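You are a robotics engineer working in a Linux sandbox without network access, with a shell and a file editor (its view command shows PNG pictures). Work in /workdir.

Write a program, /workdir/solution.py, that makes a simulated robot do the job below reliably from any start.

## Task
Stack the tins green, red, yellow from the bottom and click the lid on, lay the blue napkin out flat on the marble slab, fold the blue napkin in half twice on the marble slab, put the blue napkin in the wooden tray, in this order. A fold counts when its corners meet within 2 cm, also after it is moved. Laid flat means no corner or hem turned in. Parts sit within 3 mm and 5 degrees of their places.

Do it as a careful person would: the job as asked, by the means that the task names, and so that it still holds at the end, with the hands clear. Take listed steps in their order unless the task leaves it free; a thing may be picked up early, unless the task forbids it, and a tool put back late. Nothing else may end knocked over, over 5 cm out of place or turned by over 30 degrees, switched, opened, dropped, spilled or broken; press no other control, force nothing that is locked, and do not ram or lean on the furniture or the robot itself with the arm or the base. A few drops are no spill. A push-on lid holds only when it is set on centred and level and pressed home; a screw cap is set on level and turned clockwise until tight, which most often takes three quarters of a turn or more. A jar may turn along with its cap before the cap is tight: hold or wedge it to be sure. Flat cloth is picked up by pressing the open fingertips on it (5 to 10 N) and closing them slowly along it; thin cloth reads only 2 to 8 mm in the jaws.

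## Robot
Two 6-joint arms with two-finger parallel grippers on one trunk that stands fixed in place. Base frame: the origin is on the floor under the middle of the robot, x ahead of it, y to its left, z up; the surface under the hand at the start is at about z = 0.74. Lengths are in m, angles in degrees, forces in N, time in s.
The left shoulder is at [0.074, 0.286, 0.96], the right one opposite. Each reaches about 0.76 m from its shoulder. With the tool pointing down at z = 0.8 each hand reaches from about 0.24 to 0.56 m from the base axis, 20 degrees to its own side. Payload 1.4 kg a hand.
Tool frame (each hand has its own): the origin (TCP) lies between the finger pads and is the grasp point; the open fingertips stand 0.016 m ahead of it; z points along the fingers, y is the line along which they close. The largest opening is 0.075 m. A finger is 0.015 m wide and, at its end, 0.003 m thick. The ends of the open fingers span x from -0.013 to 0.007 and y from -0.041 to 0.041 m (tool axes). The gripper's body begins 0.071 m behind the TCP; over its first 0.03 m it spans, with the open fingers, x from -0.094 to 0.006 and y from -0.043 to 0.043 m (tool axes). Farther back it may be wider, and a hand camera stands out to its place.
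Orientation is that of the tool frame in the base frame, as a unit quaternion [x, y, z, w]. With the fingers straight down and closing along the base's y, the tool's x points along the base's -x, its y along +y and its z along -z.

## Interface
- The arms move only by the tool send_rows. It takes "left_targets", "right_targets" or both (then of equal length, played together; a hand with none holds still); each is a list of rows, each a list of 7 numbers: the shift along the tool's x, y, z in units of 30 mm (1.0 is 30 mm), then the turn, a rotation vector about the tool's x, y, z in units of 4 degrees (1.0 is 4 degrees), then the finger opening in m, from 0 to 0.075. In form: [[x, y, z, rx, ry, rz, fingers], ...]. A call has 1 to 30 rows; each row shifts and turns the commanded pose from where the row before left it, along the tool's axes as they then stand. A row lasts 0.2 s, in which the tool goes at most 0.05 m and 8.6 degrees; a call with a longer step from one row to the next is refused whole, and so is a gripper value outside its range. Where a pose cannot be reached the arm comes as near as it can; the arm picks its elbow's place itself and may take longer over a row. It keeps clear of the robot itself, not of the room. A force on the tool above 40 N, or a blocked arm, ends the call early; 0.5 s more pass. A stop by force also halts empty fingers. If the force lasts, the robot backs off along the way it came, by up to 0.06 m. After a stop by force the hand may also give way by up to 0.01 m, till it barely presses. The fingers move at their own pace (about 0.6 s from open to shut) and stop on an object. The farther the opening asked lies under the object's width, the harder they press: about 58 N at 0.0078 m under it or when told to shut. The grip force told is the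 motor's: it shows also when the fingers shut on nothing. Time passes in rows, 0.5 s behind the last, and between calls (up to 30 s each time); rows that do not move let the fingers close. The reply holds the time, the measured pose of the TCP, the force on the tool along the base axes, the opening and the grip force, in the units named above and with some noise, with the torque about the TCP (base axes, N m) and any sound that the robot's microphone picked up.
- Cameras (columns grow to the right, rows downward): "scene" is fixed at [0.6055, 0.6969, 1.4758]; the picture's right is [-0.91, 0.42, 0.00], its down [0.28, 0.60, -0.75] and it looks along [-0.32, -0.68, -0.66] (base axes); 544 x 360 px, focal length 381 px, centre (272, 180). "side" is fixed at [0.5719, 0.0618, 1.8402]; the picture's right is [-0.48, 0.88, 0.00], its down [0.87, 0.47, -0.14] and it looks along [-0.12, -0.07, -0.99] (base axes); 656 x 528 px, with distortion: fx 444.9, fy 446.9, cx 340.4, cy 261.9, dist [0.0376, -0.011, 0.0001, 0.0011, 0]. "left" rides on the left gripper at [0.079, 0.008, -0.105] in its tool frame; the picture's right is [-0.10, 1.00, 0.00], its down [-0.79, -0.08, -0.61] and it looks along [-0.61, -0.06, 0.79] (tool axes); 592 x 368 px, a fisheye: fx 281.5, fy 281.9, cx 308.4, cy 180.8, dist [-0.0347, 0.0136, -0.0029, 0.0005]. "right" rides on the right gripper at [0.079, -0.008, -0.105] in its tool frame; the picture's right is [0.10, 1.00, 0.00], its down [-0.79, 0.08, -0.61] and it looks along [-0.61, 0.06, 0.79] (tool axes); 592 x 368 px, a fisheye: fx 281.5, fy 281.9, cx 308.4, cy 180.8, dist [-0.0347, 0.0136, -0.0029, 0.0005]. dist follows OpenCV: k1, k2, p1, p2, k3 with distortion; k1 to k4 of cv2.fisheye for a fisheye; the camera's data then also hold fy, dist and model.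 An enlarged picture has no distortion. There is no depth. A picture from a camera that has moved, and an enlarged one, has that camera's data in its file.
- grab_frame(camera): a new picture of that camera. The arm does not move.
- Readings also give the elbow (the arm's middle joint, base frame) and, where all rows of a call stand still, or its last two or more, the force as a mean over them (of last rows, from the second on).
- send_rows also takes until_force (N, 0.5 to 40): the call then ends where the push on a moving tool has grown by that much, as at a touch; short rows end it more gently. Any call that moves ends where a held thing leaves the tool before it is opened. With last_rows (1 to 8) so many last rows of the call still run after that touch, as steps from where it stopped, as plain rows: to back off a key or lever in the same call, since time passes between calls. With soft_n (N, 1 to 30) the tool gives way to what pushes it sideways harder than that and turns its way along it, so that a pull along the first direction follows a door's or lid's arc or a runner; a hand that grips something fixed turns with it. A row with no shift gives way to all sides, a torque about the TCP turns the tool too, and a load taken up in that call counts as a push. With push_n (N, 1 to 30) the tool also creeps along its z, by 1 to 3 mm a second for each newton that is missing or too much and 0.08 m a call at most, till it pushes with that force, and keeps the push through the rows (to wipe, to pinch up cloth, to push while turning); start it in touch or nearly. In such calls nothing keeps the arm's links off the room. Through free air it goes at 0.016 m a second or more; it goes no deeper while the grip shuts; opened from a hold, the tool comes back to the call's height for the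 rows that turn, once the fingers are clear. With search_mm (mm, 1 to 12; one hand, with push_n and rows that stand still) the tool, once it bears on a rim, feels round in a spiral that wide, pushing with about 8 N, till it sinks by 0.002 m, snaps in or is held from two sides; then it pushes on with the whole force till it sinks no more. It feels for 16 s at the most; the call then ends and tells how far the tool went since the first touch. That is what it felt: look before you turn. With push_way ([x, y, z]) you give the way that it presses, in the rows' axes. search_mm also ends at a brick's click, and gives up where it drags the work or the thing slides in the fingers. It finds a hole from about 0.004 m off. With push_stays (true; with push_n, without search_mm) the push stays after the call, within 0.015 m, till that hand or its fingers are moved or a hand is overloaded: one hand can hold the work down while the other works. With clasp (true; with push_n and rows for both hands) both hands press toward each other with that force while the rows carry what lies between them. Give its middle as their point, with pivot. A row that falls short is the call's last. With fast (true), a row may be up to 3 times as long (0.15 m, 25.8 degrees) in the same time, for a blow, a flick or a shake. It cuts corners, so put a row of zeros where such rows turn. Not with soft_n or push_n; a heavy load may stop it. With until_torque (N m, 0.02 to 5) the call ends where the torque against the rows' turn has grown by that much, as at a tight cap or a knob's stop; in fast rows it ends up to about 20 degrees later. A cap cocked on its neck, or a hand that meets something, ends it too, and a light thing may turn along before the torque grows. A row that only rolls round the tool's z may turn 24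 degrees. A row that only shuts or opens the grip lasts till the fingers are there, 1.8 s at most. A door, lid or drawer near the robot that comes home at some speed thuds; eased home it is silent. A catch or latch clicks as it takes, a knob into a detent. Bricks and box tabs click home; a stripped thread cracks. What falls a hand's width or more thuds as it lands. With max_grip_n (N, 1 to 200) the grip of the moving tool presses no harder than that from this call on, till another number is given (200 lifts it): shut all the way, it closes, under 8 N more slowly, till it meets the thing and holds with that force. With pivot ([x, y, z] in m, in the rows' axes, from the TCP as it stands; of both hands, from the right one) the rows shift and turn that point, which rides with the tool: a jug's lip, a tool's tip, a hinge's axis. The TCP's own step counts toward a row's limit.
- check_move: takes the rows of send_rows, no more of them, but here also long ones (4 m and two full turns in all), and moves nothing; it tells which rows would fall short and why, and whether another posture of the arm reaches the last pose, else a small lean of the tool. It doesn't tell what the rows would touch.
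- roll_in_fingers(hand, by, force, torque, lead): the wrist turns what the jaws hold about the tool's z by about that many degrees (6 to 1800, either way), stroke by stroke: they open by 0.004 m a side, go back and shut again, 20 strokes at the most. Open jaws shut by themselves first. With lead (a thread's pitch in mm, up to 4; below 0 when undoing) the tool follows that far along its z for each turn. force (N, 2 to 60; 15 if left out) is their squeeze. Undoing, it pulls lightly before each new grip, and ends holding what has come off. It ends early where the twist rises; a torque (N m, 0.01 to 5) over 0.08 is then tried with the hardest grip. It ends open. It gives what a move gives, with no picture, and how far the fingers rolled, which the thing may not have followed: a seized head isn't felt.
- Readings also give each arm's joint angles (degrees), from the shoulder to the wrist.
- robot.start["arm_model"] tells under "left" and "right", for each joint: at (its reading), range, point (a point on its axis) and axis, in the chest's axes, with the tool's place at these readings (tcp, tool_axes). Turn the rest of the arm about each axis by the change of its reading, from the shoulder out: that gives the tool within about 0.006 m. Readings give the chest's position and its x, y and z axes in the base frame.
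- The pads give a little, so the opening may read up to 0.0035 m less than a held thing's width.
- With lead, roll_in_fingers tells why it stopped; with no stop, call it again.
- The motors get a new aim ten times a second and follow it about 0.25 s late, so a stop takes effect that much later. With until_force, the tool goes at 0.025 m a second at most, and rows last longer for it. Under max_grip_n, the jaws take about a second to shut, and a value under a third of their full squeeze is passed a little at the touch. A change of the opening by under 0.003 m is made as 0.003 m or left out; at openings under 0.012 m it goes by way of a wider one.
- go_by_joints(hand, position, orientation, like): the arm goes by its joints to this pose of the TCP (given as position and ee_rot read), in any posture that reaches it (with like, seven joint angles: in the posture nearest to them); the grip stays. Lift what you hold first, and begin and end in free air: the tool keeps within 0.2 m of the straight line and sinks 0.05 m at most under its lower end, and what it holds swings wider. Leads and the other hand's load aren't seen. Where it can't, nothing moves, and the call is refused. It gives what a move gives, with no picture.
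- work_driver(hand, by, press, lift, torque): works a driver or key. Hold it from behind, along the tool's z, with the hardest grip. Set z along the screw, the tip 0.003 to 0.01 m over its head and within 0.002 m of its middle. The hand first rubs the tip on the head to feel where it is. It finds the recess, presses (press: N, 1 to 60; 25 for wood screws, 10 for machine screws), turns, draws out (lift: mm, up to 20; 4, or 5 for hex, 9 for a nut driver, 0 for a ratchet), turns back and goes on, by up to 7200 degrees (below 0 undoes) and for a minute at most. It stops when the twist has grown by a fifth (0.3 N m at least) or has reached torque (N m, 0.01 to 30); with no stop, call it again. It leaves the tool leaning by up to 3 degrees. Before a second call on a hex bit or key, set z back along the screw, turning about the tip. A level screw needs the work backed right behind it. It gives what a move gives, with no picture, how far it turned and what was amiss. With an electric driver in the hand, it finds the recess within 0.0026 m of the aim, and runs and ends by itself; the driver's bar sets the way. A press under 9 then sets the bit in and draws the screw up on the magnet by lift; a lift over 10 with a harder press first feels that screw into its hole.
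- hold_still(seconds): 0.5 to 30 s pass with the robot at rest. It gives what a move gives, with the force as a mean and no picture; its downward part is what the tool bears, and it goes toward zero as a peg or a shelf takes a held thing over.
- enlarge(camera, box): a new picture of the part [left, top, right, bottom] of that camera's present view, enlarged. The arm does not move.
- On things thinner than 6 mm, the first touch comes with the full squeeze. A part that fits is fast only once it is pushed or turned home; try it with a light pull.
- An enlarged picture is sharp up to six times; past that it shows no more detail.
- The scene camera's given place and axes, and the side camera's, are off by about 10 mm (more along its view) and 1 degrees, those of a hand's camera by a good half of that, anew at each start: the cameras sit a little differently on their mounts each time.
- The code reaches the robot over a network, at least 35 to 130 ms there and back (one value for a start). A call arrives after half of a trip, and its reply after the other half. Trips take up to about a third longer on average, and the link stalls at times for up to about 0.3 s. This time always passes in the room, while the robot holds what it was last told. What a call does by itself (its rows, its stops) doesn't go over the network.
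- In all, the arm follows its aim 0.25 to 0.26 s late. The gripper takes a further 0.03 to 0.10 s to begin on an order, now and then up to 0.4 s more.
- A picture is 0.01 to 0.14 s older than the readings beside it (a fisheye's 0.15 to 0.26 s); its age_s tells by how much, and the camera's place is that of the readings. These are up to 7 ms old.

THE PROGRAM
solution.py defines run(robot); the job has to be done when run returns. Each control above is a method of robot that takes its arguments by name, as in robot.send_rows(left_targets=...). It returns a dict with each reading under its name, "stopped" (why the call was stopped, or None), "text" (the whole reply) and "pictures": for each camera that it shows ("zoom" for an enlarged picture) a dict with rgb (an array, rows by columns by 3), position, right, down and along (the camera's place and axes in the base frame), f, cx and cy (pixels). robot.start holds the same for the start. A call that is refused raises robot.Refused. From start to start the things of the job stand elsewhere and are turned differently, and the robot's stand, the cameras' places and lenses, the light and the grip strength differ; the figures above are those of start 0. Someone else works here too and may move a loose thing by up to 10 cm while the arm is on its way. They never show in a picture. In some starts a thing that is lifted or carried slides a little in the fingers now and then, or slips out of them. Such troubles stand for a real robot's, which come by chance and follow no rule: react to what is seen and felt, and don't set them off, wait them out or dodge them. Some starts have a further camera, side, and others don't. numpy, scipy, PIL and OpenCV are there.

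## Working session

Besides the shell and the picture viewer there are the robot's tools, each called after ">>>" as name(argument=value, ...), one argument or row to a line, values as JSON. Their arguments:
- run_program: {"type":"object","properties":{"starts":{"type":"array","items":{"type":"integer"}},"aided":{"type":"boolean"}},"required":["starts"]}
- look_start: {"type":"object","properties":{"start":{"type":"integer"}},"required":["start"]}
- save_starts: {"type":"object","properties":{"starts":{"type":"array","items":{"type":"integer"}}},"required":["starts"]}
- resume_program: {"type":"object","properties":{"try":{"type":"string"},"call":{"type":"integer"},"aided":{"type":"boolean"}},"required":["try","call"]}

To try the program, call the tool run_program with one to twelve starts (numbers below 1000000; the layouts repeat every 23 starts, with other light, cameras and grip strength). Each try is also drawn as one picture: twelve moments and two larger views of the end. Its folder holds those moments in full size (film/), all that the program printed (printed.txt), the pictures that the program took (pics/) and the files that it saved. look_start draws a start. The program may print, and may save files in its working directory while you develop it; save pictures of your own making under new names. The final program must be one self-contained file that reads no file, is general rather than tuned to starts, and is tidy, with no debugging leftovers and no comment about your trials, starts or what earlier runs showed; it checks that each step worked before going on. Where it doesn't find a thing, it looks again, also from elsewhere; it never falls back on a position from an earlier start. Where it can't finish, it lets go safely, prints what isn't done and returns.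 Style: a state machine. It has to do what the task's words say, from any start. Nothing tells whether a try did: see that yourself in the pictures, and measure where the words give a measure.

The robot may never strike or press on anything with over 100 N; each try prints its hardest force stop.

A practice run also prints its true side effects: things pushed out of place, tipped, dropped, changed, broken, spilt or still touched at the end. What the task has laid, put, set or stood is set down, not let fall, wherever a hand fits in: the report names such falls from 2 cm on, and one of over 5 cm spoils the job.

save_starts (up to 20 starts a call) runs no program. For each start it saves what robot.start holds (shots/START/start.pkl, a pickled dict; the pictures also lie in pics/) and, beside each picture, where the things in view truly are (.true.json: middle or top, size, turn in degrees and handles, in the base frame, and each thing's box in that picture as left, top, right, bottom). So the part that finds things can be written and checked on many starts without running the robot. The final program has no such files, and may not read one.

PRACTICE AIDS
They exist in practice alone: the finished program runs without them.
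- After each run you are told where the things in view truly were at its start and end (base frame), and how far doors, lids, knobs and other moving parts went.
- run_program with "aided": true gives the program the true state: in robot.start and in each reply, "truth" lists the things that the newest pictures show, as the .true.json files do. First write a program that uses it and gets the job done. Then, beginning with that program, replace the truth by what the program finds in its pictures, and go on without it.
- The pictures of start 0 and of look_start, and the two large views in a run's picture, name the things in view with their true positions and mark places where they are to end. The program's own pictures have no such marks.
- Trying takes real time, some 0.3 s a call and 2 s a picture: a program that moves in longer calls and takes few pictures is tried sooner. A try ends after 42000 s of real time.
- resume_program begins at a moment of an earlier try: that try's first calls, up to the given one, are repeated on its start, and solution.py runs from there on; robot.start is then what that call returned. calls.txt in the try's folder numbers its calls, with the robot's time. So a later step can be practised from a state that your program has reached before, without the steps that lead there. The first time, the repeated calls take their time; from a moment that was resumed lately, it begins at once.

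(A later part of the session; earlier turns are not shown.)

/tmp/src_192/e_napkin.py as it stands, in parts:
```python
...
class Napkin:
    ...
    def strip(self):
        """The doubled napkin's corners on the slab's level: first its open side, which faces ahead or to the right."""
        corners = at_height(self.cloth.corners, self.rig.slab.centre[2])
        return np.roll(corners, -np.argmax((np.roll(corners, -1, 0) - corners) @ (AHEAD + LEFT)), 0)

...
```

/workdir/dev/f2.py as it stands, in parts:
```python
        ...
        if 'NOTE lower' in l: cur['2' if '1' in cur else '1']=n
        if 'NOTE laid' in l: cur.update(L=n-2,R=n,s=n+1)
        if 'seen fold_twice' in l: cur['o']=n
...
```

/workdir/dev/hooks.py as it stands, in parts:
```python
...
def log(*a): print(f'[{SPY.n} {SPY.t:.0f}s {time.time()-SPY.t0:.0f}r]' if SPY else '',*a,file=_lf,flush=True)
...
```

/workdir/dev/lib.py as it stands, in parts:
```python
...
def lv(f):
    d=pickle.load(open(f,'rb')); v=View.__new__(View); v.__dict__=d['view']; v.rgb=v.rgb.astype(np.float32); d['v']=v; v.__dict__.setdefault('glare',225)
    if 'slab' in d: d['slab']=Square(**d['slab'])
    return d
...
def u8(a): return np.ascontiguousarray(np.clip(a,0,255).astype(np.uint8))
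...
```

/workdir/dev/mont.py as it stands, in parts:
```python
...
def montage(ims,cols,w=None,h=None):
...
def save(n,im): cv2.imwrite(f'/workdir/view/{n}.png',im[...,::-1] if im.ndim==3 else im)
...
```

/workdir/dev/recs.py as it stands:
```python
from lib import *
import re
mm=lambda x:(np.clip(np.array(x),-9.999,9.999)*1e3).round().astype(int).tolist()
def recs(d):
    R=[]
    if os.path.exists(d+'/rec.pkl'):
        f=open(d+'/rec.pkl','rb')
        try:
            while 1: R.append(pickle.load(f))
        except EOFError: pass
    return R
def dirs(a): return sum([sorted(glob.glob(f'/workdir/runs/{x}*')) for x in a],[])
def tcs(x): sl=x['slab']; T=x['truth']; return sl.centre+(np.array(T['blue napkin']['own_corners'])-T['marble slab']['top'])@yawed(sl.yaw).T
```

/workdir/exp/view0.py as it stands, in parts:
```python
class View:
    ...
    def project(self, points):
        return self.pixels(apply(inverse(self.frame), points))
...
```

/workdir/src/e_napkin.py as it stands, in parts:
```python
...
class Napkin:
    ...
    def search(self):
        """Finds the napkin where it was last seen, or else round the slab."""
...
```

```bash
cd /workdir; sed -n 400,412p runs/224_start102/calls.txt | cut -c1-200; cat dev/tm.py; cd dev; python tm.py 224 | head -30; nproc; free -m
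```

```text
400 529.1 s send_rows
401 530.5 s send_rows
402 531.3 s send_rows
403 532.1 s send_rows
404 533.1 s send_rows
405 534.7 s send_rows
406 535.8 s hold_still
407 535.9 s enlarge
408 537.0 s hold_still
409 537.1 s enlarge
410 538.5 s send_rows
411 539.8 s send_rows
412 540.9 s hold_still
import sys,glob,re,collections
T=collections.defaultdict(list); N=collections.defaultdict(collections.Counter)
for d in sorted(glob.glob(f'/workdir/runs/{sys.argv[1]}*')):
    st='calibrate'; t0=0
    for l in open(d+'/log.txt'):
        m=re.match(r'\[(\d+) (\d+)s (\d+)r\] STATE -> (.*)',l)
        if m: T[st].append(int(m[3])-t0); N[st][m[4]]+=1; t0=int(m[3]); st=m[4]
for k,v in sorted(T.items(),key=lambda kv:-sum(kv[1])): print(f'{k:15s} n={len(v):3d} mean={sum(v)//len(v):4d} total={sum(v):6d}',dict(N[k].most_common(5)))
draw_out        n= 72 mean= 169 total= 12227 {'stretch': 65, 'find_napkin': 7}
stretch         n= 62 mean= 133 total=  8278 {'lay_flat': 32, 'draw_out': 27, 'find_napkin': 1, 'scrape': 1, 'fetch': 1}
fold_once       n= 37 mean= 145 total=  5394 {'slide_out': 19, 'find_napkin': 10, 'draw_out': 8}
scrape          n= 63 mean=  66 total=  4160 {'smooth': 27, 'sweep': 25, 'fold_once': 11}
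lay_flat        n= 41 mean= 100 total=  4120 {'scrape': 26, 'smooth': 4, 'find_napkin': 4, 'lay_flat': 3, 'draw_out': 3}
fold_twice      n= 27 mean= 129 total=  3505 {'line_up': 12, 'find_napkin': 10, 'draw_out': 5}
move_part       n= 55 mean=  49 total=  2746 {'move_part': 39, 'find_napkin': 12, 'find_parts': 4}
slide_out       n= 57 mean=  46 total=  2647 {'slide_out': 34, 'fold_twice': 23}
smooth          n= 56 mean=  41 total=  2342 {'smooth': 23, 'fold_once': 13, 'sweep': 12, 'slide_to_mat': 6, 'find_napkin': 1}
sweep           n= 44 mean=  33 total=  1464 {'scrape': 32, 'lay_flat': 4, 'slide_to_mat': 2, 'draw_out': 2, 'smooth': 2}
calibrate       n= 12 mean=  93 total=  1119 {'find_parts': 12}
put_away        n= 13 mean=  73 total=   960 {'finish': 10, 'fetch': 2, 'find_napkin': 1}
line_up         n= 13 mean=  67 total=   873 {'put_away': 13}
fetch           n=  4 mean= 124 total=   498 {'find_napkin': 4}
find_napkin     n= 54 mean=   8 total=   478 {'draw_out': 30, 'sweep': 6, 'fold_twice': 4, 'fold_once': 4, 'slide_out': 4}
finish          n= 10 mean=  47 total=   471 {'done': 6, 'find_napkin': 4}
slide_to_mat    n=  9 mean=  30 total=   271 {'fold_once': 7, 'scrape': 1, 'sweep': 1}
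find_parts      n= 16 mean=  13 total=   217 {'move_part': 16}
2
               total        used        free      shared  buff/cache   available
Mem:            3984         387        3261          13         597        3596
Swap:              0           0           0
```

```bash
cd /workdir; sed -n 95,470p src/c_rig.py
```

```text
        """The rows for send_rows that lead through a list of joint aims."""
        poses = self.chain.forward(track) @ pose(np.eye(3), -TIP_AHEAD * UP)
        steps = inverse(poses[:-1]) @ poses[1:]
        return np.c_[steps[:, :3, 3] / 0.03, np.degrees(rotvec_of(steps[:, :3, :3])) / 4, np.broadcast_to(openings, len(steps))]

    def outward(self, point):
        return bearing(point - self.chain.foot)

    def distance(self, point):
        return norm(level(point - self.chain.foot))

    def balls(self, angles, opening=None):
        """The middles of balls with ARM_RADII that wrap the arm, from the fingertips to the shoulder."""
        points, axes = self.chain.joints(angles)
        shoulder, elbow, knuckle, wrist = np.moveaxis(points[..., 1:5, :], -2, 0)
        motor = wrist - 0.06 * self.chain.signs[4] * axes[..., 4, :]
        limbs = np.stack([motor, wrist, *np.linspace(knuckle, elbow, 4), *np.linspace(elbow, shoulder, 4)[1:]], -2)
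        hand = HAND_BALLS[:, :3] + HAND_BALLS[:, 3:4] * [0, self.opening if opening is None else opening, 0]
        return np.concatenate([apply(self.true_pose(angles), hand), limbs], -2)


class Rig:
    """Both arms with their cameras, and what they have to keep clear of."""

    def __init__(self, robot):
        self.robot = robot
        self.arms = self.left, self.right = [Arm(name, robot.start) for name in HANDS]
        self.slab, self.tray = None, None
        self.posts = {"mast": (2 * UP, 0.04)}
        self.sounds = ""
        self.random = np.random.default_rng(0)

    def other(self, arm):
        return self.right if arm is self.left else self.left

    def nearer(self, point):
        return min(self.arms, key=lambda arm: arm.distance(point))

    @property
    def table(self):
        return TABLE_HEIGHT if self.slab is None else self.slab.centre[2] - SLAB_THICKNESS

    def on_surface(self, points):
        heights = SLAB_THICKNESS * (self.slab.beyond(level(points)) < 0)
        if self.tray is not None:
            beyond = self.tray.beyond(level(points))
            heights = np.select([beyond < -TRAY_WALL, beyond < 0], [TRAY_FLOOR, TRAY_HEIGHT], heights)
        return at_height(points, self.table + heights)

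    # ------------------------------------------------------------ keeping clear

    def clearance(self, arm, angles, opening=JAW_OPEN, ignore=(), other_balls=None):
        """The least distance of the arm from the table, the robot and the upright things in posts."""
        balls, other = arm.balls(angles, opening), self.other(arm)
        others = other.balls(other.angles) if other_balls is None else other_balls
        hand, both_radii = slice(len(HAND_BALLS)), ARM_RADII[:, None] + ARM_RADII
        past_trunk = np.where(LEFT, np.abs(balls), balls) - np.abs(arm.chain.foot) - [0.11, 0.12, -0.05]
        gaps = [(balls[..., 4:, 2] - ARM_RADII[4:]).min(-1) - self.table - TRAY_HEIGHT + 0.004,
                arms_apart(balls, others),
                (norm(balls[..., hand, None, :] - balls[..., None, -3:, :]) - both_radii[hand, -3:]).min((-1, -2)) - 0.015,
                (norm(np.maximum(past_trunk, 0)) - ARM_RADII)[..., :-3].min(-1)]
        for name, (top, radius) in self.posts.items():
            if name not in ignore:
                beside, above = norm(level(balls - top)) - radius, balls[..., 2] - top[2]
                gaps.append((np.hypot(np.maximum(beside, 0), np.maximum(above, 0)) - ARM_RADII).min(-1))
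        return np.min(gaps, axis=0)

    def strain(self, arm, targets, opening, ignore=(), other_balls=None):
        """A cost for poses: small in easy reach, infinite out of reach or too close to something."""
        angles, room = arm.solve(targets)
        clear = self.clearance(arm, angles, opening, ignore, other_balls)
        cost = np.maximum(12 - room, 0) / 12 + np.maximum(0.025 - clear, 0) / 0.025
        return np.where((room > 2) & (clear > 0.004), cost, np.inf)

    @staticmethod
    def cheapest_route(arm, options, costs, start):
        """Picks one pose from each row of options so that costs and joint travel are least; returns poses and cost."""
        totals, previous, choices = np.zeros(1), arm.solve(start)[0][None], []
        for angles, cost in zip(arm.solve(options)[0], costs):
            ways = totals + 10 * cdist(angles, previous, "sqeuclidean")
            totals, previous = ways.min(1) + cost, angles
            choices.append(ways.argmin(1))
        picks = [totals.argmin()]
        for choice in choices[:0:-1]:
            picks.insert(0, choice[picks[0]])
        return options[np.arange(len(options)), picks], totals.min()

    # ------------------------------------------------------------ moving

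    def note(self, reply):
        for arm in self.arms:
            arm.read(reply)
        self.sounds += " ".join(line for line in reply["text"].splitlines() if line.startswith("heard"))

    def wait(self, seconds=0.5):
        self.note(self.robot.hold_still(seconds=seconds))

    def send(self, tracks, jaws=None):
        """Plays one list of joint aims per arm, a row each; a step that is too long for a row is halved."""
        tracks = {arm: np.array([arm.aim, *track]) for arm, track in tracks.items()}
        rows = {arm: arm.rows(track, (jaws or {}).get(arm, arm.jaw)) for arm, track in tracks.items()}
        too_long = np.any([(norm(steps[:, :3]) > 1.63) | (norm(steps[:, 3:6]) > 2.1) for steps in rows.values()], axis=0)
        if too_long.any():
            long = np.flatnonzero(too_long)
            return self.send({arm: np.insert(track[1:], long, (track[long] + track[long + 1]) / 2, 0) for arm, track in tracks.items()},
                             {arm: np.repeat(steps[:, 6], 1 + too_long) for arm, steps in rows.items()})
        for first in range(0, len(too_long), 30):
            reply = self.robot.send_rows(**{arm.name + "_targets": rows[arm][first:first + 30].tolist() for arm in rows})
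            self.note(reply)
            for arm, track in tracks.items():
                arm.aim, arm.jaw = track[:first + 31][-1], rows[arm][:first + 30][-1, 6]
            if reply["stopped"] or "out of reach" in reply["text"]:
                for arm in tracks:
                    self.relax(arm)
            if reply["stopped"]:
                raise Setback(reply["stopped"])

    def relax(self, arm):
        """Aims an arm at where it is, so that the aim from which rows count is known again."""
        arm.aim = arm.angles
        with contextlib.suppress(self.robot.Refused):
            self.note(self.robot.go_by_joints(hand=arm.name, **arm.posture))

    def swing(self, goals, pace=0.045):
        """Moves arms straight in joint space."""
        count = 1
        while True:
            tracks = {arm: np.linspace(arm.aim, goal, count + 1) for arm, goal in goals.items()}
            steps = [gap(arm.chain.forward(track[:-1]), arm.chain.forward(track[1:])) for arm, track in tracks.items()]
            excess = max(max(way.max() / pace, angle.max() / 8) for way, angle in steps)
            if excess <= 1:
                return self.send({arm: track[1:] for arm, track in tracks.items()})
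            count = int(np.ceil(count * excess))

    def follow(self, routes, pace=0.03):
        """Moves hands together along straight lines through lists of poses; pace is in metres a row."""
        routes = {arm: np.array([arm.true_pose(arm.aim), *route]) for arm, route in routes.items()}
        needs = [np.maximum(way / pace, angle / 7) for way, angle in (gap(r[:-1], r[1:]) for r in routes.values())]
        counts = np.maximum(np.ceil(np.max(needs, axis=0)), 1).astype(int)
        tracks = {}
        for arm, route in routes.items():
            poses = np.concatenate([blend(a, b, np.arange(1, n + 1) / n) for a, b, n in zip(route, route[1:], counts)])
            angles, room = arm.solve(poses)
            if room.min() < -12:
                raise Setback(f"the {arm.name} arm cannot follow its way")
            tracks[arm] = np.clip(angles, *arm.chain.limits.T)
        self.send(tracks)

    def go(self, arm, target, pace=0.03):
        self.follow({arm: [target]}, pace)

    def travel(self, arm, target, opening=JAW_OPEN):
        """Takes an empty hand to a pose, by a detour if something is in the way."""
        self.relax(arm)
        goal, widest = arm.solve(target)[0], max(opening, arm.opening)
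        arm.jaw = opening
        need = min(0.025, self.clearance(arm, np.array([arm.angles, goal]), widest).min() - 0.003)
        if self.clearance(arm, np.linspace(arm.angles, goal, 25), widest).min() < need:
            middle = (arm.angles + goal) / 2
            vias = middle + self.random.normal(size=(200, 6)) * np.linspace(0.1, 0.6, 200)[:, None]
            vias, room = arm.chain.solve(arm.chain.forward(vias))
            vias = vias[room > 3]
            ways = np.concatenate([np.linspace(arm.angles, vias, 14), np.linspace(vias, goal, 14)])
            clear = self.clearance(arm, ways, widest).min(0)
            if clear.max() < min(need, 0.003):
                raise Setback(f"no free way for the {arm.name} arm")
            self.swing({arm: vias[np.argmax(np.minimum(clear, need) - 0.002 * norm(vias - middle))]})
        self.swing({arm: goal})

    def settle(self, targets, within=0.001, tries=8):
        """Nudges the aims until the joints' friction and sag no longer keep the hands off their poses."""
        for _ in range(tries):
            aims = {}
            for arm, target in targets.items():
                way, angle = gap(arm.pose, target)
                if way > within or angle > 1.0:
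                    aims[arm] = arm.aim + np.clip(arm.solve(target)[0] - arm.angles, -0.03, 0.03)
            if not aims:
                break
            self.swing(aims)

    def press(self, forces, rows=2, air=0.0):
        """Goes through a gap of air, then shifts the aims so that the soft joints add these forces at the fingertips."""
        tracks = {}
        for arm, force in forces.items():
            touch = arm.shifted_aims(air * unit(force))
            tracks[arm] = np.linspace(touch, touch + arm.chain.torques(arm.angles, arm.tip, force) / JOINT_STIFFNESS, rows + 1)
        self.send(tracks)

    def set_jaws(self, openings):
        self.send({arm: [arm.aim] for arm in openings}, openings)

    def rest_pose(self, arm):
        side = np.sign(arm.chain.foot[1])
        return hand_pose(at_height(arm.chain.foot + 0.27 * heading(0.7 * side), 1.03), 0.7 * side, 0.4)

    def rest(self, arm):
        if gap(arm.pose, self.rest_pose(arm))[0] > 0.03:
            self.travel(arm, self.rest_pose(arm))

    # ------------------------------------------------------------ looking

    def sight(self, arm, poses, points):
        """Which points the camera would see, past its open fingers and the other arm, from hand poses."""
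        cameras = poses @ arm.camera_in_hand()
        local = apply(inverse(cameras), points)
        across, down = np.moveaxis(local[..., :2] / np.maximum(local[..., 2:], 1e-3), -1, 0)
        past_fingers = (down < -0.16 + 0.7 * np.clip(np.abs(across) - 0.35, 0, 0.6)) | ((np.abs(across) < 0.18) & (down < 0.2))
        other = self.other(arm)
        eyes = cameras[..., None, :3, 3]
        balls = other.balls(other.angles) - eyes
        rays = unit(points - eyes)
        along = np.maximum(rays @ np.swapaxes(balls, -1, -2), 0)
        past_arm = (norm(balls)[..., None, :] ** 2 - along ** 2 > ARM_RADII ** 2)[..., 2:].all(-1)
        return past_fingers & past_arm & (np.abs(across) < 1.0) & (down > -1.05)

    def lookouts(self, arm, middle, heights, count=6000):
        """Reachable, clear hand poses around a point, and their joint angles."""
        random = self.random.uniform
        swing = arm.outward(middle) + random(-0.7, 0.7, count)
        tips = at_height(arm.chain.foot + random(0.15, 0.62, (count, 1)) * heading(swing), self.table + random(*heights, count))
        poses = hand_pose(tips, swing + random(-1.8, 1.8, count), random(0, 0.9, count), swing + random(-1.2, 1.2, count))
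        poses = poses[(arm.chain.solve(poses)[1] > 7) & (tips[:, 0] > 0.24) & (np.abs(swing) < 1.2)]
        angles = arm.solve(poses)[0]
        clear = self.clearance(arm, angles) > 0.03
        return poses[clear], angles[clear]

    def go_look(self, arm, points, steepness=1.0, away_from=None):
        """Takes an open hand to where its camera sees the points at about that sine of slope, and returns the view."""
        poses, angles = self.lookouts(arm, points.mean(0), (0.14, 0.45))
        eyes = (poses @ arm.camera_in_hand())[:, :3, 3]
        score = (4 * self.sight(arm, poses, points).mean(1) - 2 * np.abs(unit(eyes[:, None] - points)[..., 2] - steepness).mean(1)
                 - 0.05 * np.abs(angles - arm.angles).max(1))
        if away_from is not None:
            score += 3 * np.minimum(norm(eyes - away_from), 0.2)
        best = np.argsort(-score)[:30]
        direct = self.clearance(arm, np.linspace(arm.angles, angles[best], 12)[2:]).min(0) > 0.025
        for choice in best[np.argsort(-score[best] - 0.3 * direct)][::10]:
            with contextlib.suppress(Setback):
                self.travel(arm, poses[choice])
                return self.look(arm, points)
        raise Setback(f"the {arm.name} arm cannot get to where it would see")

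    def snapshot(self, arm, points):
        """An enlarged picture from a hand's camera that takes in the points, with the robot masked out."""
        self.wait()
        lens = arm.lens
        lens.frame = arm.pose @ arm.camera_in_hand()
        pixels = np.clip(lens.project(points), [60, 0], lens.size - [60, 0])
        low = np.minimum(pixels.min(0), lens.size - 100)
        box = np.r_[low, np.maximum(pixels.max(0), low + [100, 40])]
        view = View(self.robot.enlarge(camera=arm.name, box=[int(v) for v in box])["pictures"]["zoom"], arm.balance)
        view.frame = lens.frame
        view.cover(apply(arm.pose, PALM_SHAPE))
        for side in (-1, 1):
            view.cover(apply(arm.pose, (FINGER_SHAPE + [0, arm.opening / 2, 0]) * [1, side, 1]))
        other = self.other(arm)
        for middle, radius in zip(other.balls(other.angles), ARM_RADII):
            view.cover(middle + ring(0, radius) @ turn_onto(UP, middle - view.eye).T)
        return view

    def register(self, arm, view, spread, doubts):
        """Corrects a view's pose, and the arm's play with it, by the slab's edges; returns those edges."""
        def camera(play):
            return arm.true_pose(arm.angles, play=play) @ arm.camera_in_hand()

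        for doubt in doubts:
            edges = slab_edges(view, self.slab, doubt)
            arm.play = least_squares(lambda play: np.r_[edge_misfit(camera(play), edges, self.slab), play / spread],
                                     np.zeros(6), loss="soft_l1", x_scale=0.01).x
            view.frame = camera(arm.play)
        return edges

    def look(self, arm, points):
        arm.play = np.zeros(6)
        view = self.snapshot(arm, points)
        self.register(arm, view, Arm.PLAY, [0.02])
        return view

    # ------------------------------------------------------------ calibrating

    def locate_slab(self):
        """Finds the slab roughly, from the hands' present places or else from others."""
        for swing in (None, 0.0, -0.6, 0.6):
            if swing is not None:
                self.swing({arm: arm.solve(hand_pose(at_height(arm.chain.foot + 0.27 * heading(swing), 1.0), swing, 0.25))[0]
                            for arm in self.arms})
            cameras = HANDS + ("scene",)
            views = [View(self.robot.grab_frame(camera=name)["pictures"][name]) for name in cameras]
            score, slab = max((find_slab(view) for view in views), key=lambda found: found[0])
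            if score > 0.45:
                self.slab = slab
                return
        raise Setback("the marble slab is not in sight")

    def measure_fingertips(self, arm):
        """Holds the open fingers in front of the slab and returns the rays to their tips."""
        poses, angles = self.lookouts(arm, self.slab.centre, (0.12, 0.2))
        eyes = (poses @ arm.camera_in_hand())[:, None, :3, 3]
        rays = unit(apply(poses, OPEN_FINGERTIPS) - eyes)
        behind = eyes + rays * (self.slab.centre[2] - eyes[..., 2:]) / np.minimum(rays[..., 2:], -0.01)
        order = np.argsort(self.slab.beyond(behind).max(1) + 0.02 * np.abs(angles - arm.angles).max(1))
        for choice in order[:40:10]:
            self.travel(arm, poses[choice])
            tips = apply(arm.pose, OPEN_FINGERTIPS)
            view = self.snapshot(arm, apply(arm.pose, ring(0, 0.058)))
            rays = find_fingertips(view, view.project(tips))
            if rays is not None:
                return rays
        raise Setback(f"the {arm.name} fingertips cannot be made out")

    def sight_slab(self, arm, count=10):
        """Views the slab from postures that differ much; returns joint angles, view and edge rays for each."""
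        outline = self.slab.outline(8)
        poses, angles = self.lookouts(arm, self.slab.centre, (0.12, 0.35))
        seen = self.sight(arm, poses, outline).mean(1)
        good = seen >= min(0.6, np.percentile(seen, 90))
        poses, angles, chosen = poses[good], angles[good], [seen[good].argmax()]
        weights = np.array([2, 2, 1.5, 2, 2, 0.7])
        while len(chosen) < count:
            chosen.append(norm((angles[:, None] - angles[chosen]) * weights).min(1).argmax())
        sightings = []
        while chosen:
            nearest = min(chosen, key=lambda i: np.abs(angles[i] - arm.angles).max())
            chosen.remove(nearest)
            self.travel(arm, poses[nearest])
            view = self.snapshot(arm, Square(self.slab.centre, self.slab.yaw, SLAB_SIDE + 0.08).outline(4))
            edges = self.register(arm, view, 0.06, [0.13, 0.05, 0.012])
            arm.play = np.zeros(6)
            if len(set(edges[:, 0])) >= 3:
                sightings.append((arm.angles, view, edges))
        if len(sightings) < 6:
            raise Setback(f"the {arm.name} camera saw too little of the slab")
        return list(zip(*sightings))

    def calibrate(self):
        """Fits both arms' errors and the slab's place to views of the slab and of the fingertips."""
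        angles, views, edges, tips = {}, {}, {}, {}
        for arm in self.arms:
            self.rest(self.other(arm))
            angles[arm], views[arm], edges[arm] = self.sight_slab(arm)
            tips[arm] = self.measure_fingertips(arm)
        spread = np.r_[0.05, 0.05, 0.003, 0.1, Arm.SPREAD, Arm.SPREAD]

        def unpack(values):
            values = values * spread
            slab = Square(self.slab.centre + values[:3], self.slab.yaw + values[3], SLAB_SIDE)
            return slab, dict(zip(self.arms, values[4:].reshape(2, -1)))

        def cameras(arm, errors):
            return arm.true_pose(np.array(angles[arm]), errors[arm]) @ arm.camera_in_hand(errors[arm])

        def misfit(values):
            slab, errors = unpack(values)
            parts = [values]
            for arm in self.arms:
                rays = unit(apply(inverse(arm.camera_in_hand(errors[arm])), OPEN_FINGERTIPS))
                parts.append((rays - tips[arm]).ravel() / 0.002)
                parts += [edge_misfit(camera, seen, slab) / 2 for camera, seen in zip(cameras(arm, errors), edges[arm])]
            return np.concatenate(parts)

        values = np.zeros(len(spread))
        for doubt in (0.015, 0.006, 0.004):
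            values = least_squares(misfit, values, loss="soft_l1", max_nfev=25, ftol=1e-4).x
            slab, errors = unpack(values)
            for arm in self.arms:
                for view, camera in zip(views[arm], cameras(arm, errors)):
                    view.frame = camera
                edges[arm] = [slab_edges(view, slab, doubt) for view in views[arm]]
        if np.median(np.abs(misfit(values))) > 0.7 or min(sum(map(len, edges[arm])) for arm in self.arms) < 500:
            raise Setback("the views of the slab do not agree")
        self.slab = slab
        for arm in self.arms:
            arm.errors = errors[arm]
            arm.balance = arm.balance * white_balance(views[arm], slab)
```

```bash
cd /workdir; for d in runs/224_*; do grep -h -B1 -A0 -E "NOTE (laid)" <(grep -E "NOTE (lower|laid)" $d/log.txt) | grep -v '^--' | sed -E 's/^\[([0-9]+) [^]]*\] NOTE/\1/; s/ z \[.*//' | tr -d ' ' | paste - - | sed "s/^/${d#runs\/224_start} /"; grep -h -E "NOTE (variant|final|packet)" $d/log.txt | sed -E 's/^\[([0-9]+) [^]]*\] NOTE//; s/ z \[.*//; s/tip \[[^]]*\]//' | tr -d ' ' | paste - - - | sed 's/^/      /'; done | cut -c1-220
```

```text
101 848lower[-2,5,0][[-2,-2,2],[-6,-7,1]][179.89.]	855laidtip[-10,9,14]low[[7,-1,1],[9,4,2]]top[[-8,7,32],[-8,15,31]]
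101 1422lower[-1,36,0][[-1,-8,3],[-2,-9,4]][-173.97.]	1429laidtip[-11,8,11]low[[6,-5,6],[6,-7,7]]top[[-8,4,26],[-9,5,30]]
      variant0	finallow[[7,-6,1],[10,-2,2]]top[[25,3,1],[17,-5,12]]	packet[[19,-5,0],[20,151,0],[-142,146,0],[-135,-16,0]]
      variant0	finallow[[7,-7,3],[6,-8,4]]top[[15,1,6],[14,-2,8]]	packet[[14,-8,0],[-9,148,0],[-163,127,0],[-138,-29,0]]
102 518lower[-3,14,0][[2,1,1],[7,5,1]][-179.91.]	525laidtip[-10,12,14]low[[12,-2,2],[17,3,1]]top[[-11,2,19],[-11,3,25]]
102 1332lower[-2,53,0][[0,0,4],[-9,-4,18]][-172.98.]	1339laidtip[-12,9,13]low[[1,-1,0],[-6,-8,2]]top[[-15,-1,17],[-16,6,25]]
      variant0	finallow[[17,-3,1],[21,1,1]]top[[17,-7,1],[9,-13,3]]	packet[[21,-12,0],[7,154,0],[-149,138,0],[-136,-16,0]]
      variant0	finallow[[2,-4,2],[-6,-10,1]]top[[-1,-3,7],[12,6,10]]	packet[[14,-10,0],[-6,149,0],[-161,136,0],[-148,-21,0]]
103 636lower[0,34,0][[3,3,1],[2,1,7]][-173.97.]	643laidtip[-10,9,14]low[[12,14,1],[9,11,9]]top[[-9,12,6],[-8,-2,27]]
103 922lower[14,18,0][[-8,-8,10],[-4,12,11]][-173.97.]	929laidtip[-9,12,16]low[[12,-9,3],[14,12,12]]top[[-9,12,16],[-8,2,20]]
      variant0	finallow[[12,10,1],[10,7,1]]top[[3,12,2],[12,-2,14]]	packet[[17,-1,0],[-11,153,0],[-154,142,0],[-141,-16,0]]
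      variant0	finallow[[14,-16,6],[20,5,4]]top[[6,4,5],[16,-10,4]]	packet[[21,-13,0],[-4,145,0],[-149,123,0],[-140,-33,0]]
105 596lower[-1,25,0][[-4,-1,10],[-1,-4,10]][-175.95.]	603laidtip[-10,9,14]low[[12,1,1],[11,2,1]]top[[-8,-2,27],[-9,2,27]]
      variant0	finallow[[12,-2,2],[12,-1,1]]top[[15,-4,4],[11,-6,7]]	packet[[13,-5,0],[-6,154,0],[-160,133,0],[-142,-27,0]]
108 883lower[-3,43,0][[-2,-5,1],[-3,-9,1]][-173.97.]	890laidtip[-9,9,11]low[[0,-6,0],[-2,-10,1]]top[[-6,6,27],[-6,6,29]]
108 1491lower[-10,26,0][[3,-7,1],[-1,-11,1]][-176.94.]	1498laidtip[-11,8,12]low[[4,-6,1],[0,-10,1]]top[[-10,20,25],[-9,8,31]]
      variant1	finallow[[7,-7,1],[6,-11,1]]top[[23,-3,13],[29,3,8]]	packet[[25,-8,0],[-7,146,0],[-151,132,0],[-134,-28,0]]
      variant1	finallow[[7,-9,1],[3,-12,1]]top[[15,11,11],[21,0,2]]	packet[[18,-12,0],[1,150,0],[-154,137,0],[-140,-18,0]]
109 1604lower[-11,22,0][[-12,19,0],[-5,-1,23]][-176.94.]	1611laidtip[-10,9,11]low[[-4,17,0],[-61,148,5]]top[[3,0,13],[-10,1,26]]
      variant0	finallow[[-3,14,1],[-59,149,8]]top[[7,-3,13],[-1,-4,25]]	packet[[6,-4,0],[12,167,0],[-140,151,0],[-133,-9,0]]
110 678lower[0,36,0][[-6,-4,1],[-3,8,15]][-173.97.]	685laidtip[-11,9,14]low[[0,-1,0],[4,-1,4]]top[[-8,-1,26],[-8,3,33]]
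110 1382lower[6,32,0][[0,2,16],[0,7,17]][-174.96.]	1389laidtip[-8,11,16]low[[11,0,8],[9,10,12]]top[[-5,-5,26],[-6,1,30]]
      variant0	finallow[[-3,-6,1],[2,-6,1]]top[[16,-6,1],[14,-7,1]]	packet[[16,-8,0],[-7,149,0],[-151,143,0],[-144,-20,0]]
      variant0	finallow[[13,-4,3],[14,9,4]]top[[15,-6,4],[14,-7,6]]	packet[[16,-5,0],[-2,150,0],[-149,129,0],[-139,-25,0]]
92 1368lower[5,11,0][[-2,4,5],[-22,12,3]][-175.95.]	1375laidtip[-8,8,13]low[[4,20,1],[21,11,1]]top[[-1,0,25],[-2,6,26]]
      variant0	finallow[[3,19,2],[19,8,1]]top[[15,-7,9],[13,-1,8]]	packet[[16,-7,0],[1,158,0],[-152,134,0],[-135,-26,0]]
93 1009lower[-5,36,0][[3,-2,10],[-6,-1,21]][-175.95.]	1016laidtip[-10,9,12]low[[8,-3,0],[3,-6,3]]top[[-8,7,24],[-7,0,30]]
      variant1	finallow[[42,0,3],[37,-4,6]]top[[33,-1,8],[47,2,7]]	packet[[50,0,0],[16,154,0],[-138,120,0],[-100,-37,0]]
96 780lower[3,36,0][[-6,-14,2],[-3,36,14]][-174.96.]	787laidtip[-11,9,15]low[[6,-15,2],[6,42,2]]top[[-9,3,28],[-9,5,34]]
      variant0	finallow[[4,-18,3],[7,41,2]]top[[-3,-2,26],[14,5,14]]	packet[[15,-19,0],[2,144,0],[-137,145,0],[-140,-12,0]]
97 1580lower[0,-7,0][[-2,11,1],[-5,7,9]][179.89.]	1587laidtip[-9,7,10]low[[8,12,3],[5,8,4]]top[[-9,0,23],[-9,0,31]]
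      variant0	finallow[[8,11,1],[5,6,3]]top[[13,-5,5],[14,-5,9]]	packet[[15,-5,0],[16,157,0],[-138,157,0],[-144,1,0]]
99 743lower[6,11,0][[-2,2,6],[-2,1,11]][-175.95.]	750laidtip[-11,9,13]low[[11,5,1],[11,4,7]]top[[-11,-11,25],[-11,-3,29]]
      variant1	finallow[[15,-14,1],[16,-15,1]]top[[17,-28,1],[16,-21,3]]	packet[[21,-27,0],[16,138,0],[-139,130,0],[-137,-26,0]]
```

```bash
cd /workdir/dev; cat t_f2.py; cat > t_laid.py <<'EOF'
from recs import *
ims=[]
for d in dirs(sys.argv[1:]):
    for l in open(d+'/log.txt'):
        if 'NOTE laid' in l:
            n=int(l[1:].split()[0]); x=lv(f'{d}/v/{n:04d}.pkl'); v=x['v']; T=tcs(x); im=u8(v.rgb).copy()
            for p in T: cv2.circle(im,tuple(v.project(p[None])[0].astype(int).tolist()),5,(0,255,0) if p[2]-0.75<0.014 else (255,0,0),-1)
            im=cv2.resize(im,(400,300)); cv2.putText(im,f"{d.split('start')[1]}@{n} {x['tag']} eye{mm(v.eye-T[np.argmin(T[:,2])])}",(1,14),0,0.5,(255,255,0),1); ims.append(im)
save('v',montage(ims[:16],4))
EOF
python t_laid.py 224
```

```text
from kin import *
for s in map(int,sys.argv[1:]):
    rig,n,h=setup(s); sl=rig.slab.centre; n.cloth=rect(n.lane,0.155,0.31,0); n.look_closer=lambda *a:0; n.mismatch=lambda *a:0
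    def st(p,t,f=6): n.cloth=rect(p,0.31,0.155,np.radians(30)); n.spine=heading(np.radians(120))
    n.slide_to=st; n.slide_out(); n.slide_out()
    def low(g):
        for a in rig.arms:
            P=g+np.array([[0,0.025,0],[0,0.07,0],[-0.04,0.025,0]]); a.lens.frame=a.pose@a.camera_in_hand(); print('\n   ',a.name,'px',a.lens.project(P).round().tolist(),'tip',a.lens.project(a.tip).round(),'eye',mm(a.lens.eye-P[0]),end='')
        return g,np.array([-AHEAD,LEFT])
    n.see_lower_corner=low; tp=h.tip_over; h.tip_over=lambda a,o:(print('  z',a.pose[:3,2].round(1),'y',a.pose[:3,1].round(1),'x',a.pose[:3,0].round(1)),tp(a,o))
    print(s,sl[:2],end='')
    try: n.fold_twice()
    except Setback as e: print('   FAIL',e)
```

View /workdir/view/v.png

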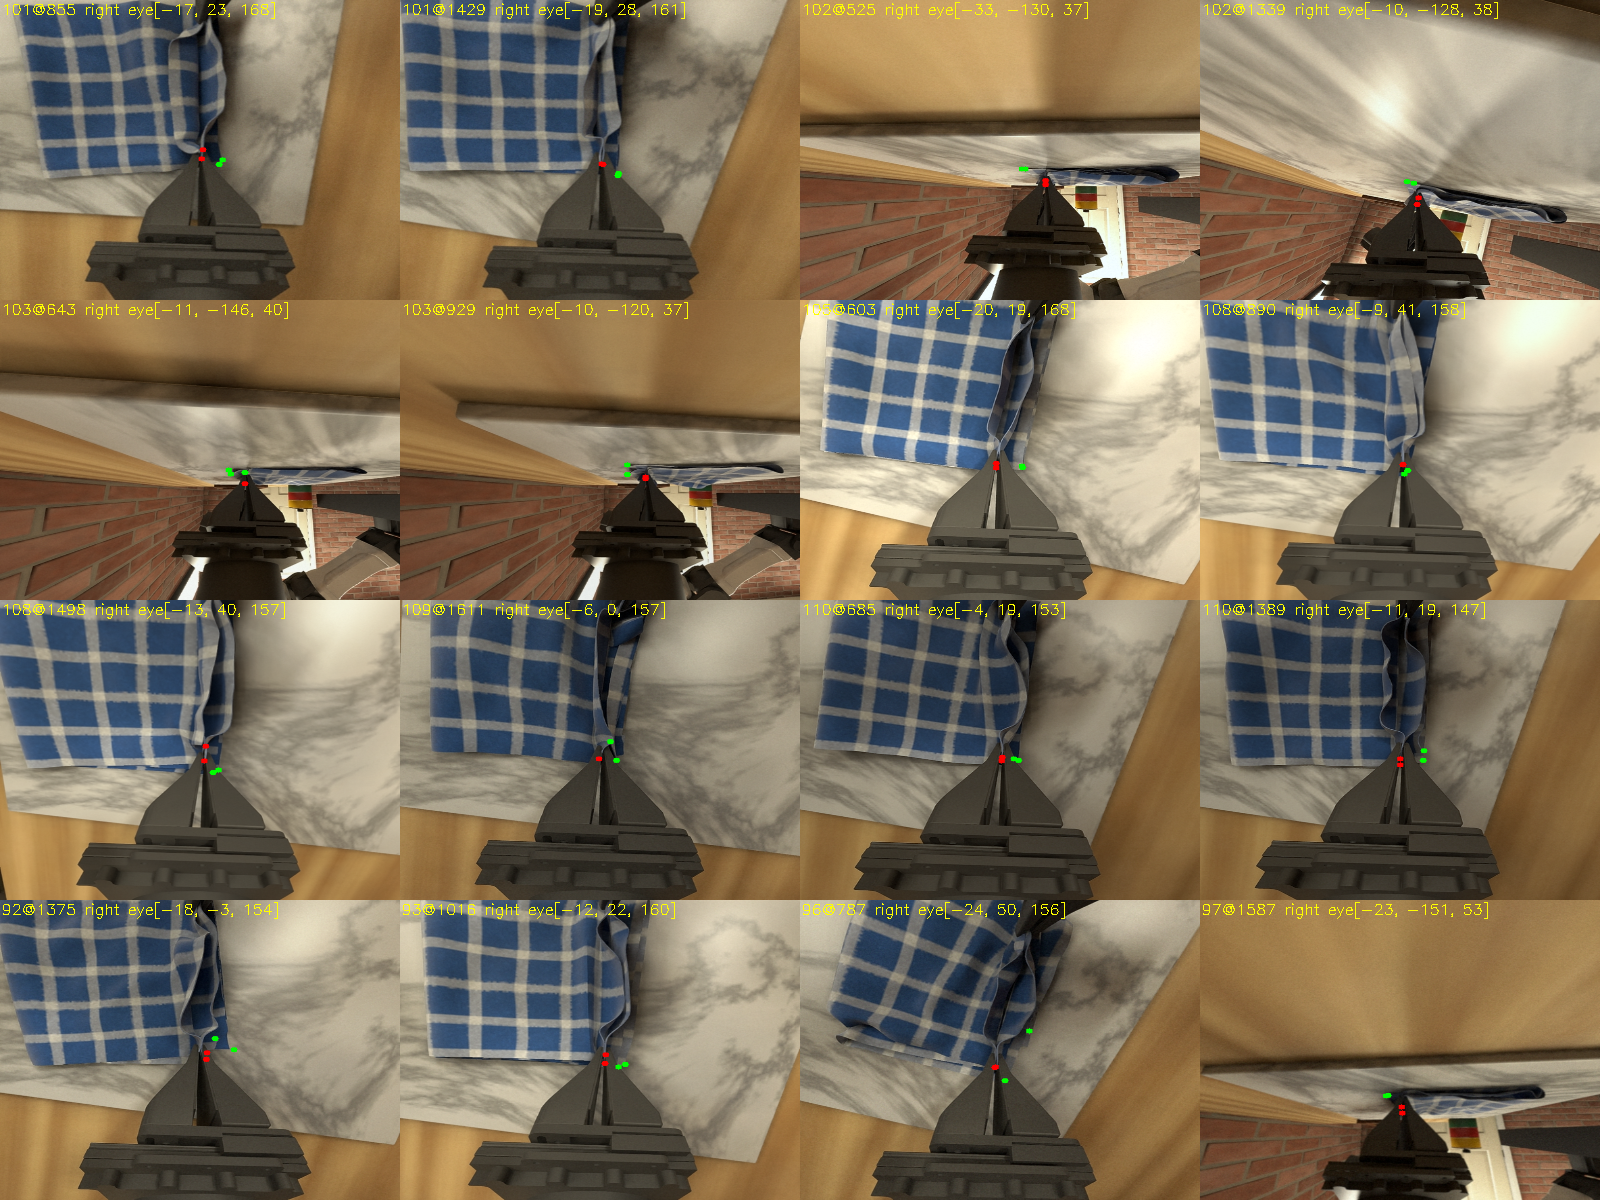

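```bash
cd /workdir; python - <<'EOF'
import glob,re
for d in sorted(glob.glob('runs/224*')):
    L=[re.sub(r'^\[(\d+) [^\]]*\]',r'\1',l.strip()) for l in open(d+'/log.txt')]
    for i,l in enumerate(L):
        if 'NOTE flat' in l:
            seg=[]
            for m in L[i+1:]:
                if 'STATE' in m: break
                seg.append(m)
            dr=[m for m in seg if 'drawn' in m]; res=[m for m in seg if 'NOTE result' in m]
            print(d[14:],re.sub(r"[' ]",'',dr[0].split('drawn')[1])[:125] if dr else '', re.search(r'top \d+',l)[0], 'FAIL' if not res else re.sub(r' ','',res[0].split('result')[1].split('top')[0]))
EOF
grep -h -B3 "catch both" runs/224*/log.txt | grep -E "shut|overhang" | cut -c1-100
```

```text
101 [(left,1.4,[-3,3,4],yaw-88z[0.0.19-0.98]),(right,1.6,[-1,5,4],yaw91z[-0.0.11-0.99])] top 14 left[-3,5,1]right[2,1,6]
101 [(left,27.8,[-3,-2,76],yaw-87z[-0.010.2-0.98]),(right,27.6,[-3,1,76],yaw93z[0.010.1-1.])] top 12 FAIL
101 [(left,1.7,[-5,6,4],yaw-86z[-0.020.19-0.98]),(right,1.7,[-3,4,4],yaw94z[-0.010.1-0.99])] top 11 left[2,1,1]right[-1,2,7]
102 [(left,1.7,[-2,7,4],yaw-89z[-0.0.2-0.98]),(right,1.2,[-2,6,4],yaw91z[-0.010.49-0.87])] top 11 left[5,-5,0]right[-2,5,3]
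102 [(left,1.7,[-3,7,4],yaw-92z[0.010.21-0.98]),(right,1.7,[-2,5,5],yaw89z[0.010.41-0.91])] top 21 left[-31,7,6]right[2,7,2]
102 [(left,1.7,[-7,7,5],yaw-89z[-0.0.21-0.98]),(right,1.7,[-3,5,5],yaw91z[-0.010.5-0.87])] top 12 left[0,-8,15]right[-7,-10,-2]
103 [(left,1.6,[-3,0,2],yaw90z[-0.-0.-1.]),(right,1.6,[1,6,1],yaw90z[0.0.21-0.98])] top 13 left[4,1,6]right[-4,13,14]
103 [(left,1.2,[0,1,1],yaw87z[0.0.-1.]),(right,2.0,[-3,4,1],yaw87z[0.010.2-0.98])] top 12 left[-20,7,2]right[4,-3,4]
105 [(left,27.7,[-6,3,77],yaw-91z[-0.010.11-0.99]),(right,28.0,[-2,-1,75],yaw89z[0.-0.01-1.])] top 7 FAIL
105 [(left,27.7,[-14,1,77],yaw-90z[-0.0.1-0.99]),(right,27.4,[-5,1,74],yaw89z[0.-0.01-1.])] top 9 FAIL
105 [(left,1.7,[-10,4,4],yaw-90z[-0.010.1-0.99]),(right,1.7,[-1,0,1],yaw90z[0.-0.-1.])] top 13 left[2,7,0]right[1,-1,0]
105 [(left,1.7,[-6,5,5],yaw-88z[-0.010.1-1.]),(right,1.7,[-5,0,1],yaw92z[-0.0.-1.])] top 10 left[0,-3,3]right[3,-2,0]
105 [(left,28.0,[-4,1,77],yaw-91z[-0.010.1-0.99]),(right,28.0,[-2,0,73],yaw89z[-0.01-0.-1.])] top 11 FAIL
105 [(left,1.7,[-1,5,4],yaw-90z[-0.0.1-1.]),(right,2.0,[0,0,0],yaw90z[-0.0.-1.])] top 10 left[1,0,0]right[7,1,-1]
105 [(left,1.4,[-6,4,6],yaw-89z[0.0.1-0.99]),(right,1.4,[-1,0,0],yaw91z[0.0.-1.])] top 12 left[-28,-3,3]right[1,6,5]
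108 [(left,1.6,[-5,6,3],yaw-91z[-0.0.31-0.95]),(right,1.6,[-5,6,2],yaw89z[0.0.11-0.99])] top 11 left[4,-1,0]right[-2,-2,11]
108 [(left,1.6,[-6,4,4],yaw-89z[-0.010.29-0.96]),(right,1.6,[-8,5,2],yaw91z[-0.0.11-0.99])] top 13 left[4,-4,0]right[1,3,17]
109 [(left,1.8,[-6,-6,2],yaw-86z[0.-0.11-0.99]),(right,1.8,[-1,0,1],yaw-86z[0.-0.-1.])] top 14 left[-5,-4,0]right[-16,-3,1]
109 [(left,1.4,[-3,-6,3],yaw-89z[0.01-0.21-0.98]),(right,1.4,[-1,1,0],yaw-89z[0.0.-1.])] top 9 left[2,-6,0]right[-23,-6,-8]
109 [(left,1.4,[-9,-4,4],yaw-78z[0.11-0.57-0.81]),(right,1.4,[-5,3,1],yaw86z[0.0.01-1.])] top 15 left[10,9,-1]right[19,1,-6]
109 [(left,27.7,[-16,20,67],yaw-88z[0.01-0.58-0.82]),(right,28.4,[-9,1,73],yaw84z[-0.02-0.-1.])] top 14 FAIL
109 [(left,1.8,[3,3,2],yaw-115z[0.10.17-0.98]),(right,1.1,[-1,2,1],yaw88z[-0.0.-1.])] top 14 left[19,12,23]right[-29,-2,7]
110 [(left,1.3,[2,0,5],yaw-87z[0.01-0.01-1.]),(right,1.6,[-4,5,3],yaw93z[-0.020.1-1.])] top 14 left[-11,5,14]right[1,7,0]
110 [(left,27.8,[3,-2,77],yaw-92z[0.02-0.-1.]),(right,28.2,[-7,-1,74],yaw88z[-0.02-0.01-1.])] top 13 FAIL
110 [(left,27.4,[6,-1,76],yaw-95z[0.01-0.-1.]),(right,27.4,[-1,-2,73],yaw86z[-0.-0.01-1.])] top 14 FAIL
110 [(left,27.8,[1,-2,78],yaw-93z[0.03-0.01-1.]),(right,27.4,[-2,-1,75],yaw87z[0.0.-1.])] top 14 FAIL
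110 [(left,1.6,[2,-2,5],yaw-86z[0.01-0.-1.]),(right,1.6,[-7,4,3],yaw94z[-0.020.11-0.99])] top 16 left[-7,1,2]right[2,5,3]
92 [(left,28.2,[-3,-4,74],yaw-92z[0.010.09-1.]),(right,27.9,[-1,0,69],yaw90z[0.020.-1.])] top 12 FAIL
92 [(left,1.5,[-6,7,2],yaw-91z[0.010.21-0.98]),(right,2.0,[-6,1,4],yaw89z[0.010.-1.])] top 12 left[-10,-18,-2]right[9,-1,-5]
93 [(left,1.8,[-7,6,4],yaw-87z[-0.020.3-0.96]),(right,1.8,[-2,6,3],yaw93z[-0.010.21-0.98])] top 16 left[-2,-8,12]right[8,-5,4]
96 [(left,28.1,[0,1,76],yaw-91z[0.0.21-0.98]),(right,28.2,[-2,-1,73],yaw89z[0.010.1-1.])] top 12 FAIL
96 [(left,1.4,[-4,7,4],yaw-87z[-0.010.2-0.98]),(right,1.7,[-1,6,2],yaw92z[-0.0.11-0.99])] top 8 left[54,-7,-9]right[-4,-5,-2]
96 [(left,1.4,[-4,7,5],yaw-94z[0.020.21-0.98]),(right,1.9,[-6,6,3],yaw86z[0.020.2-0.98])] top 14 left[1,-2,3]right[5,4,4]
97 [(left,1.6,[-1,6,3],yaw-91z[0.0.2-0.98]),(right,1.6,[-2,5,0],yaw89z[-0.010.1-0.99])] top 12 left[2,4,1]right[-5,6,3]
97 [(left,1.6,[-1,8,3],yaw-84z[-0.020.2-0.98]),(right,2.0,[12,6,1],yaw96z[-0.020.1-0.99])] top 11 left[3,-3,8]right[-2,6,4]
99 [(left,1.5,[-2,5,0],yaw-88z[-0.020.39-0.92]),(right,1.7,[-1,4,3],yaw92z[-0.010.59-0.81])] top 11 left[2,0,6]right[7,3,2]
99 [(left,1.7,[-5,4,1],yaw-90z[-0.0.39-0.92]),(right,1.6,[-4,6,4],yaw90z[0.010.59-0.81])] top 20 left[-24,5,14]right[-2,19,-4]
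[811 1161s 2106r]   shut [1.4]
[1177 1769s 3193r]   shut [1.4]
[1191 1790s 3221r]   shut [1.4]
[1568 2358s 4336r]   shut [1.4]
[803 1166s 1979r]   shut [0.0]
[847 1236s 2055r]   shut [0.0]
[1452 2282s 4174r]   shut [0.4]
```

```bash
cd /workdir; grep -h -B4 "clean ridge" runs/224*/log.txt | grep -E "shut" | cut -c1-60 | paste - - - ; grep -h "NOTE in hand" runs/22[2-4]*/log.txt | sed -E 's/^\[([0-9]+) [^]]*\] NOTE in hand//' | tr -d ' ' | cut -c1-70 | paste - - -; sed -n '/^\[5[2-9][0-9] /,/^\[9[0-9][0-9] /p' runs/224_start97/log.txt | grep -E "overhang|SETBACK|in hand|REPLY" | cut -c1-230 | head -30
```

```text
[1235 1803s 3204r]   shut [0.0, 1.7]	[409 518s 901r]   shut [1.7, 0.0]	[449 578s 1056r]   shut [1.7, 0.0]
[1185 1727s 3123r]   shut [0.0, 0.0]	[1434 2176s 4048r]   shut [0.7, 0.0]	[1031 1586s 2901r]   shut [0.0, 0.0]
[1079 1675s 3031r]   shut [1.3, 0.0]	[1173 1833s 3292r]   shut [1.9, 0.0]	[1189 1780s 3087r]   shut [1.1, 0.0]
[598 878s 1820r]   shut [0.5, 1.4]		
18[[-5,0,-4],[-8,1,-5]]0.0015[3,17,7]	18[[-2,1,-1],[-8,1,-5]]0.002[6,18,6]	16[[10,-4,-12],[5,-3,-17]]0.002[5,17,8]
19[[2,-4,-16],[2,-3,-18]]0.0021[5,18,8]	16[[4,1,-11],[1,2,-14]]0.002[5,18,9]	16[[-6,1,-10],[7,1,-10]]0.0017[7,19,13]
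18[[6,-9,7],[3,-8,-18]]0.002[4,16,6]	17[[5,-8,-3],[7,-7,-15]]0.002[5,16,5]	17[[-2,0,-14],[-3,0,-17]]0.002[4,16,6]
18[[-2,-1,-16],[2,-1,-18]]0.0019[4,17,6]	22[[13,-1,-7],[7,-1,-18]]0.0018[5,16,7]	18[[0,-1,-16],[19,8,0]]0.0018[4,17,6]
22[[0,-1,-14],[4,-2,-18]]0.0019[5,18,8]	18[[0,-3,-16],[-5,-3,-16]]0.0019[3,17,8]	22[[3,-2,-13],[-1,-1,-15]]0.002[3,16,6]
19[[4,-1,-9],[3,0,-18]]0.0018[5,17,8]	20[[-4,0,-12],[2,0,-17]]0.002[5,16,8]	21[[99,-45,87],[107,-42,87]]0.002[3,15,5]
16[[107,-39,79],[116,-36,79]]0.002[5,16,5]	19[[107,-42,78],[117,-40,80]]0.0016[3,15,4]	22[[-2,-2,-13],[-5,-2,-19]]0.002[3,15,5]
19[[-1,-1,-20],[6,-2,-23]]0.0021[4,16,6]		
[556 794s 1477r] NOTE overhang est 10 0.82 true [10, 2] z [1, 4]
[590 839s 1530r] NOTE overhang est 8 0.81 true [7, -1] z [1, 4]
[612 872s 1567r] NOTE overhang est -68 -0.89 true [-11, -3] z [4, 1]
[638 912s 1619r] NOTE overhang est -99 2.08 true [-99, -102] z [1, 4]
[660 948s 1677r] NOTE overhang est -66 -0.67 true [4, 13] z [4, 1]
[686 993s 1738r] NOTE overhang est -23 0.43 true [-95, -91] z [4, 1]
[709 1028s 1787r] NOTE overhang est 21 0.54 true [-65, -63] z [4, 1]
[719 1045s 1809r] NOTE in hand 21 [[99, -45, 87], [107, -42, 87]] 0.002 [3, 15, 5]
[724 1050s 1829r]   REPLY send_rows stopped in row 4 (left hand): the force on the tool passed its limit at 40 N (the readings are from after the stop); the commanded pose is now the measured one ['stopped in row 4 (left hand): th
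[725 1051s 1832r] SETBACK fold_twice Setback('stopped in row 4 (left hand): the force on the tool passed its limit at 40 N (the readings are from after the stop); the commanded pose is now the measured one') ['fold_twice', 'fold_t
[756 1097s 1895r] NOTE overhang est 16 0.48 true [-63, -60] z [4, 1]
[767 1115s 1912r] NOTE in hand 16 [[107, -39, 79], [116, -36, 79]] 0.002 [5, 16, 5]
[773 1121s 1930r]   REPLY send_rows stopped in row 2 (left hand): the force on the tool passed its limit at 46 N (the readings are from after the stop); the commanded pose is now the measured one ['stopped in row 2 (left hand): th
[774 1122s 1933r] SETBACK fold_twice Setback('stopped in row 2 (left hand): the force on the tool passed its limit at 46 N (the readings are from after the stop); the commanded pose is now the measured one') ['fold_twice', 'fold_t
[791 1156s 1968r]   REPLY send_rows None ["right hand out of reach, approached as far as the arm can: row 4 (row 4: the arm would meet the robot's body; short by 0.01 m and 0.0 degrees)"] [-37.8, -14.7, 0.0, 102.4, 67.4, 92.9, -1.
[794 1159s 1969r]   REPLY send_rows None ["right hand out of reach, approached as far as the arm can: row 1 (row 1: the arm would meet the robot's body; short by 0.006 m and 0.0 degrees)"] [-37.8, -14.7, 0.0, 102.4, 67.4, 92.9, -1
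[796 1160s 1970r]   REPLY send_rows None ["right hand out of reach, approached as far as the arm can: row 1 (row 1: the arm would meet the robot's body; short by 0.006 m and 0.0 degrees)"] [-37.8, -14.7, 0.0, 102.4, 67.4, 92.9, -1
[798 1161s 1970r]   REPLY send_rows None ["right hand out of reach, approached as far as the arm can: row 1 (row 1: the arm would meet the robot's body; short by 0.036 m and 6.0 degrees)"] [-37.8, -14.7, 0.0, 102.4, 67.4, 92.9, -1
[805 1169s 1986r] SETBACK fold_twice Setback('the fingers did not catch both layers') ['fold_twice', 'fold_twice', 'scoop']
[835 1218s 2037r] NOTE overhang est 20 0.49 true [-59, -58] z [4, 1]
[849 1240s 2063r] SETBACK fold_twice Setback('the fingers did not catch both layers') ['fold_twice', 'fold_twice', 'scoop']
[882 1292s 2115r] NOTE overhang est 24 0.51 true [-55, -54] z [4, 1]
```

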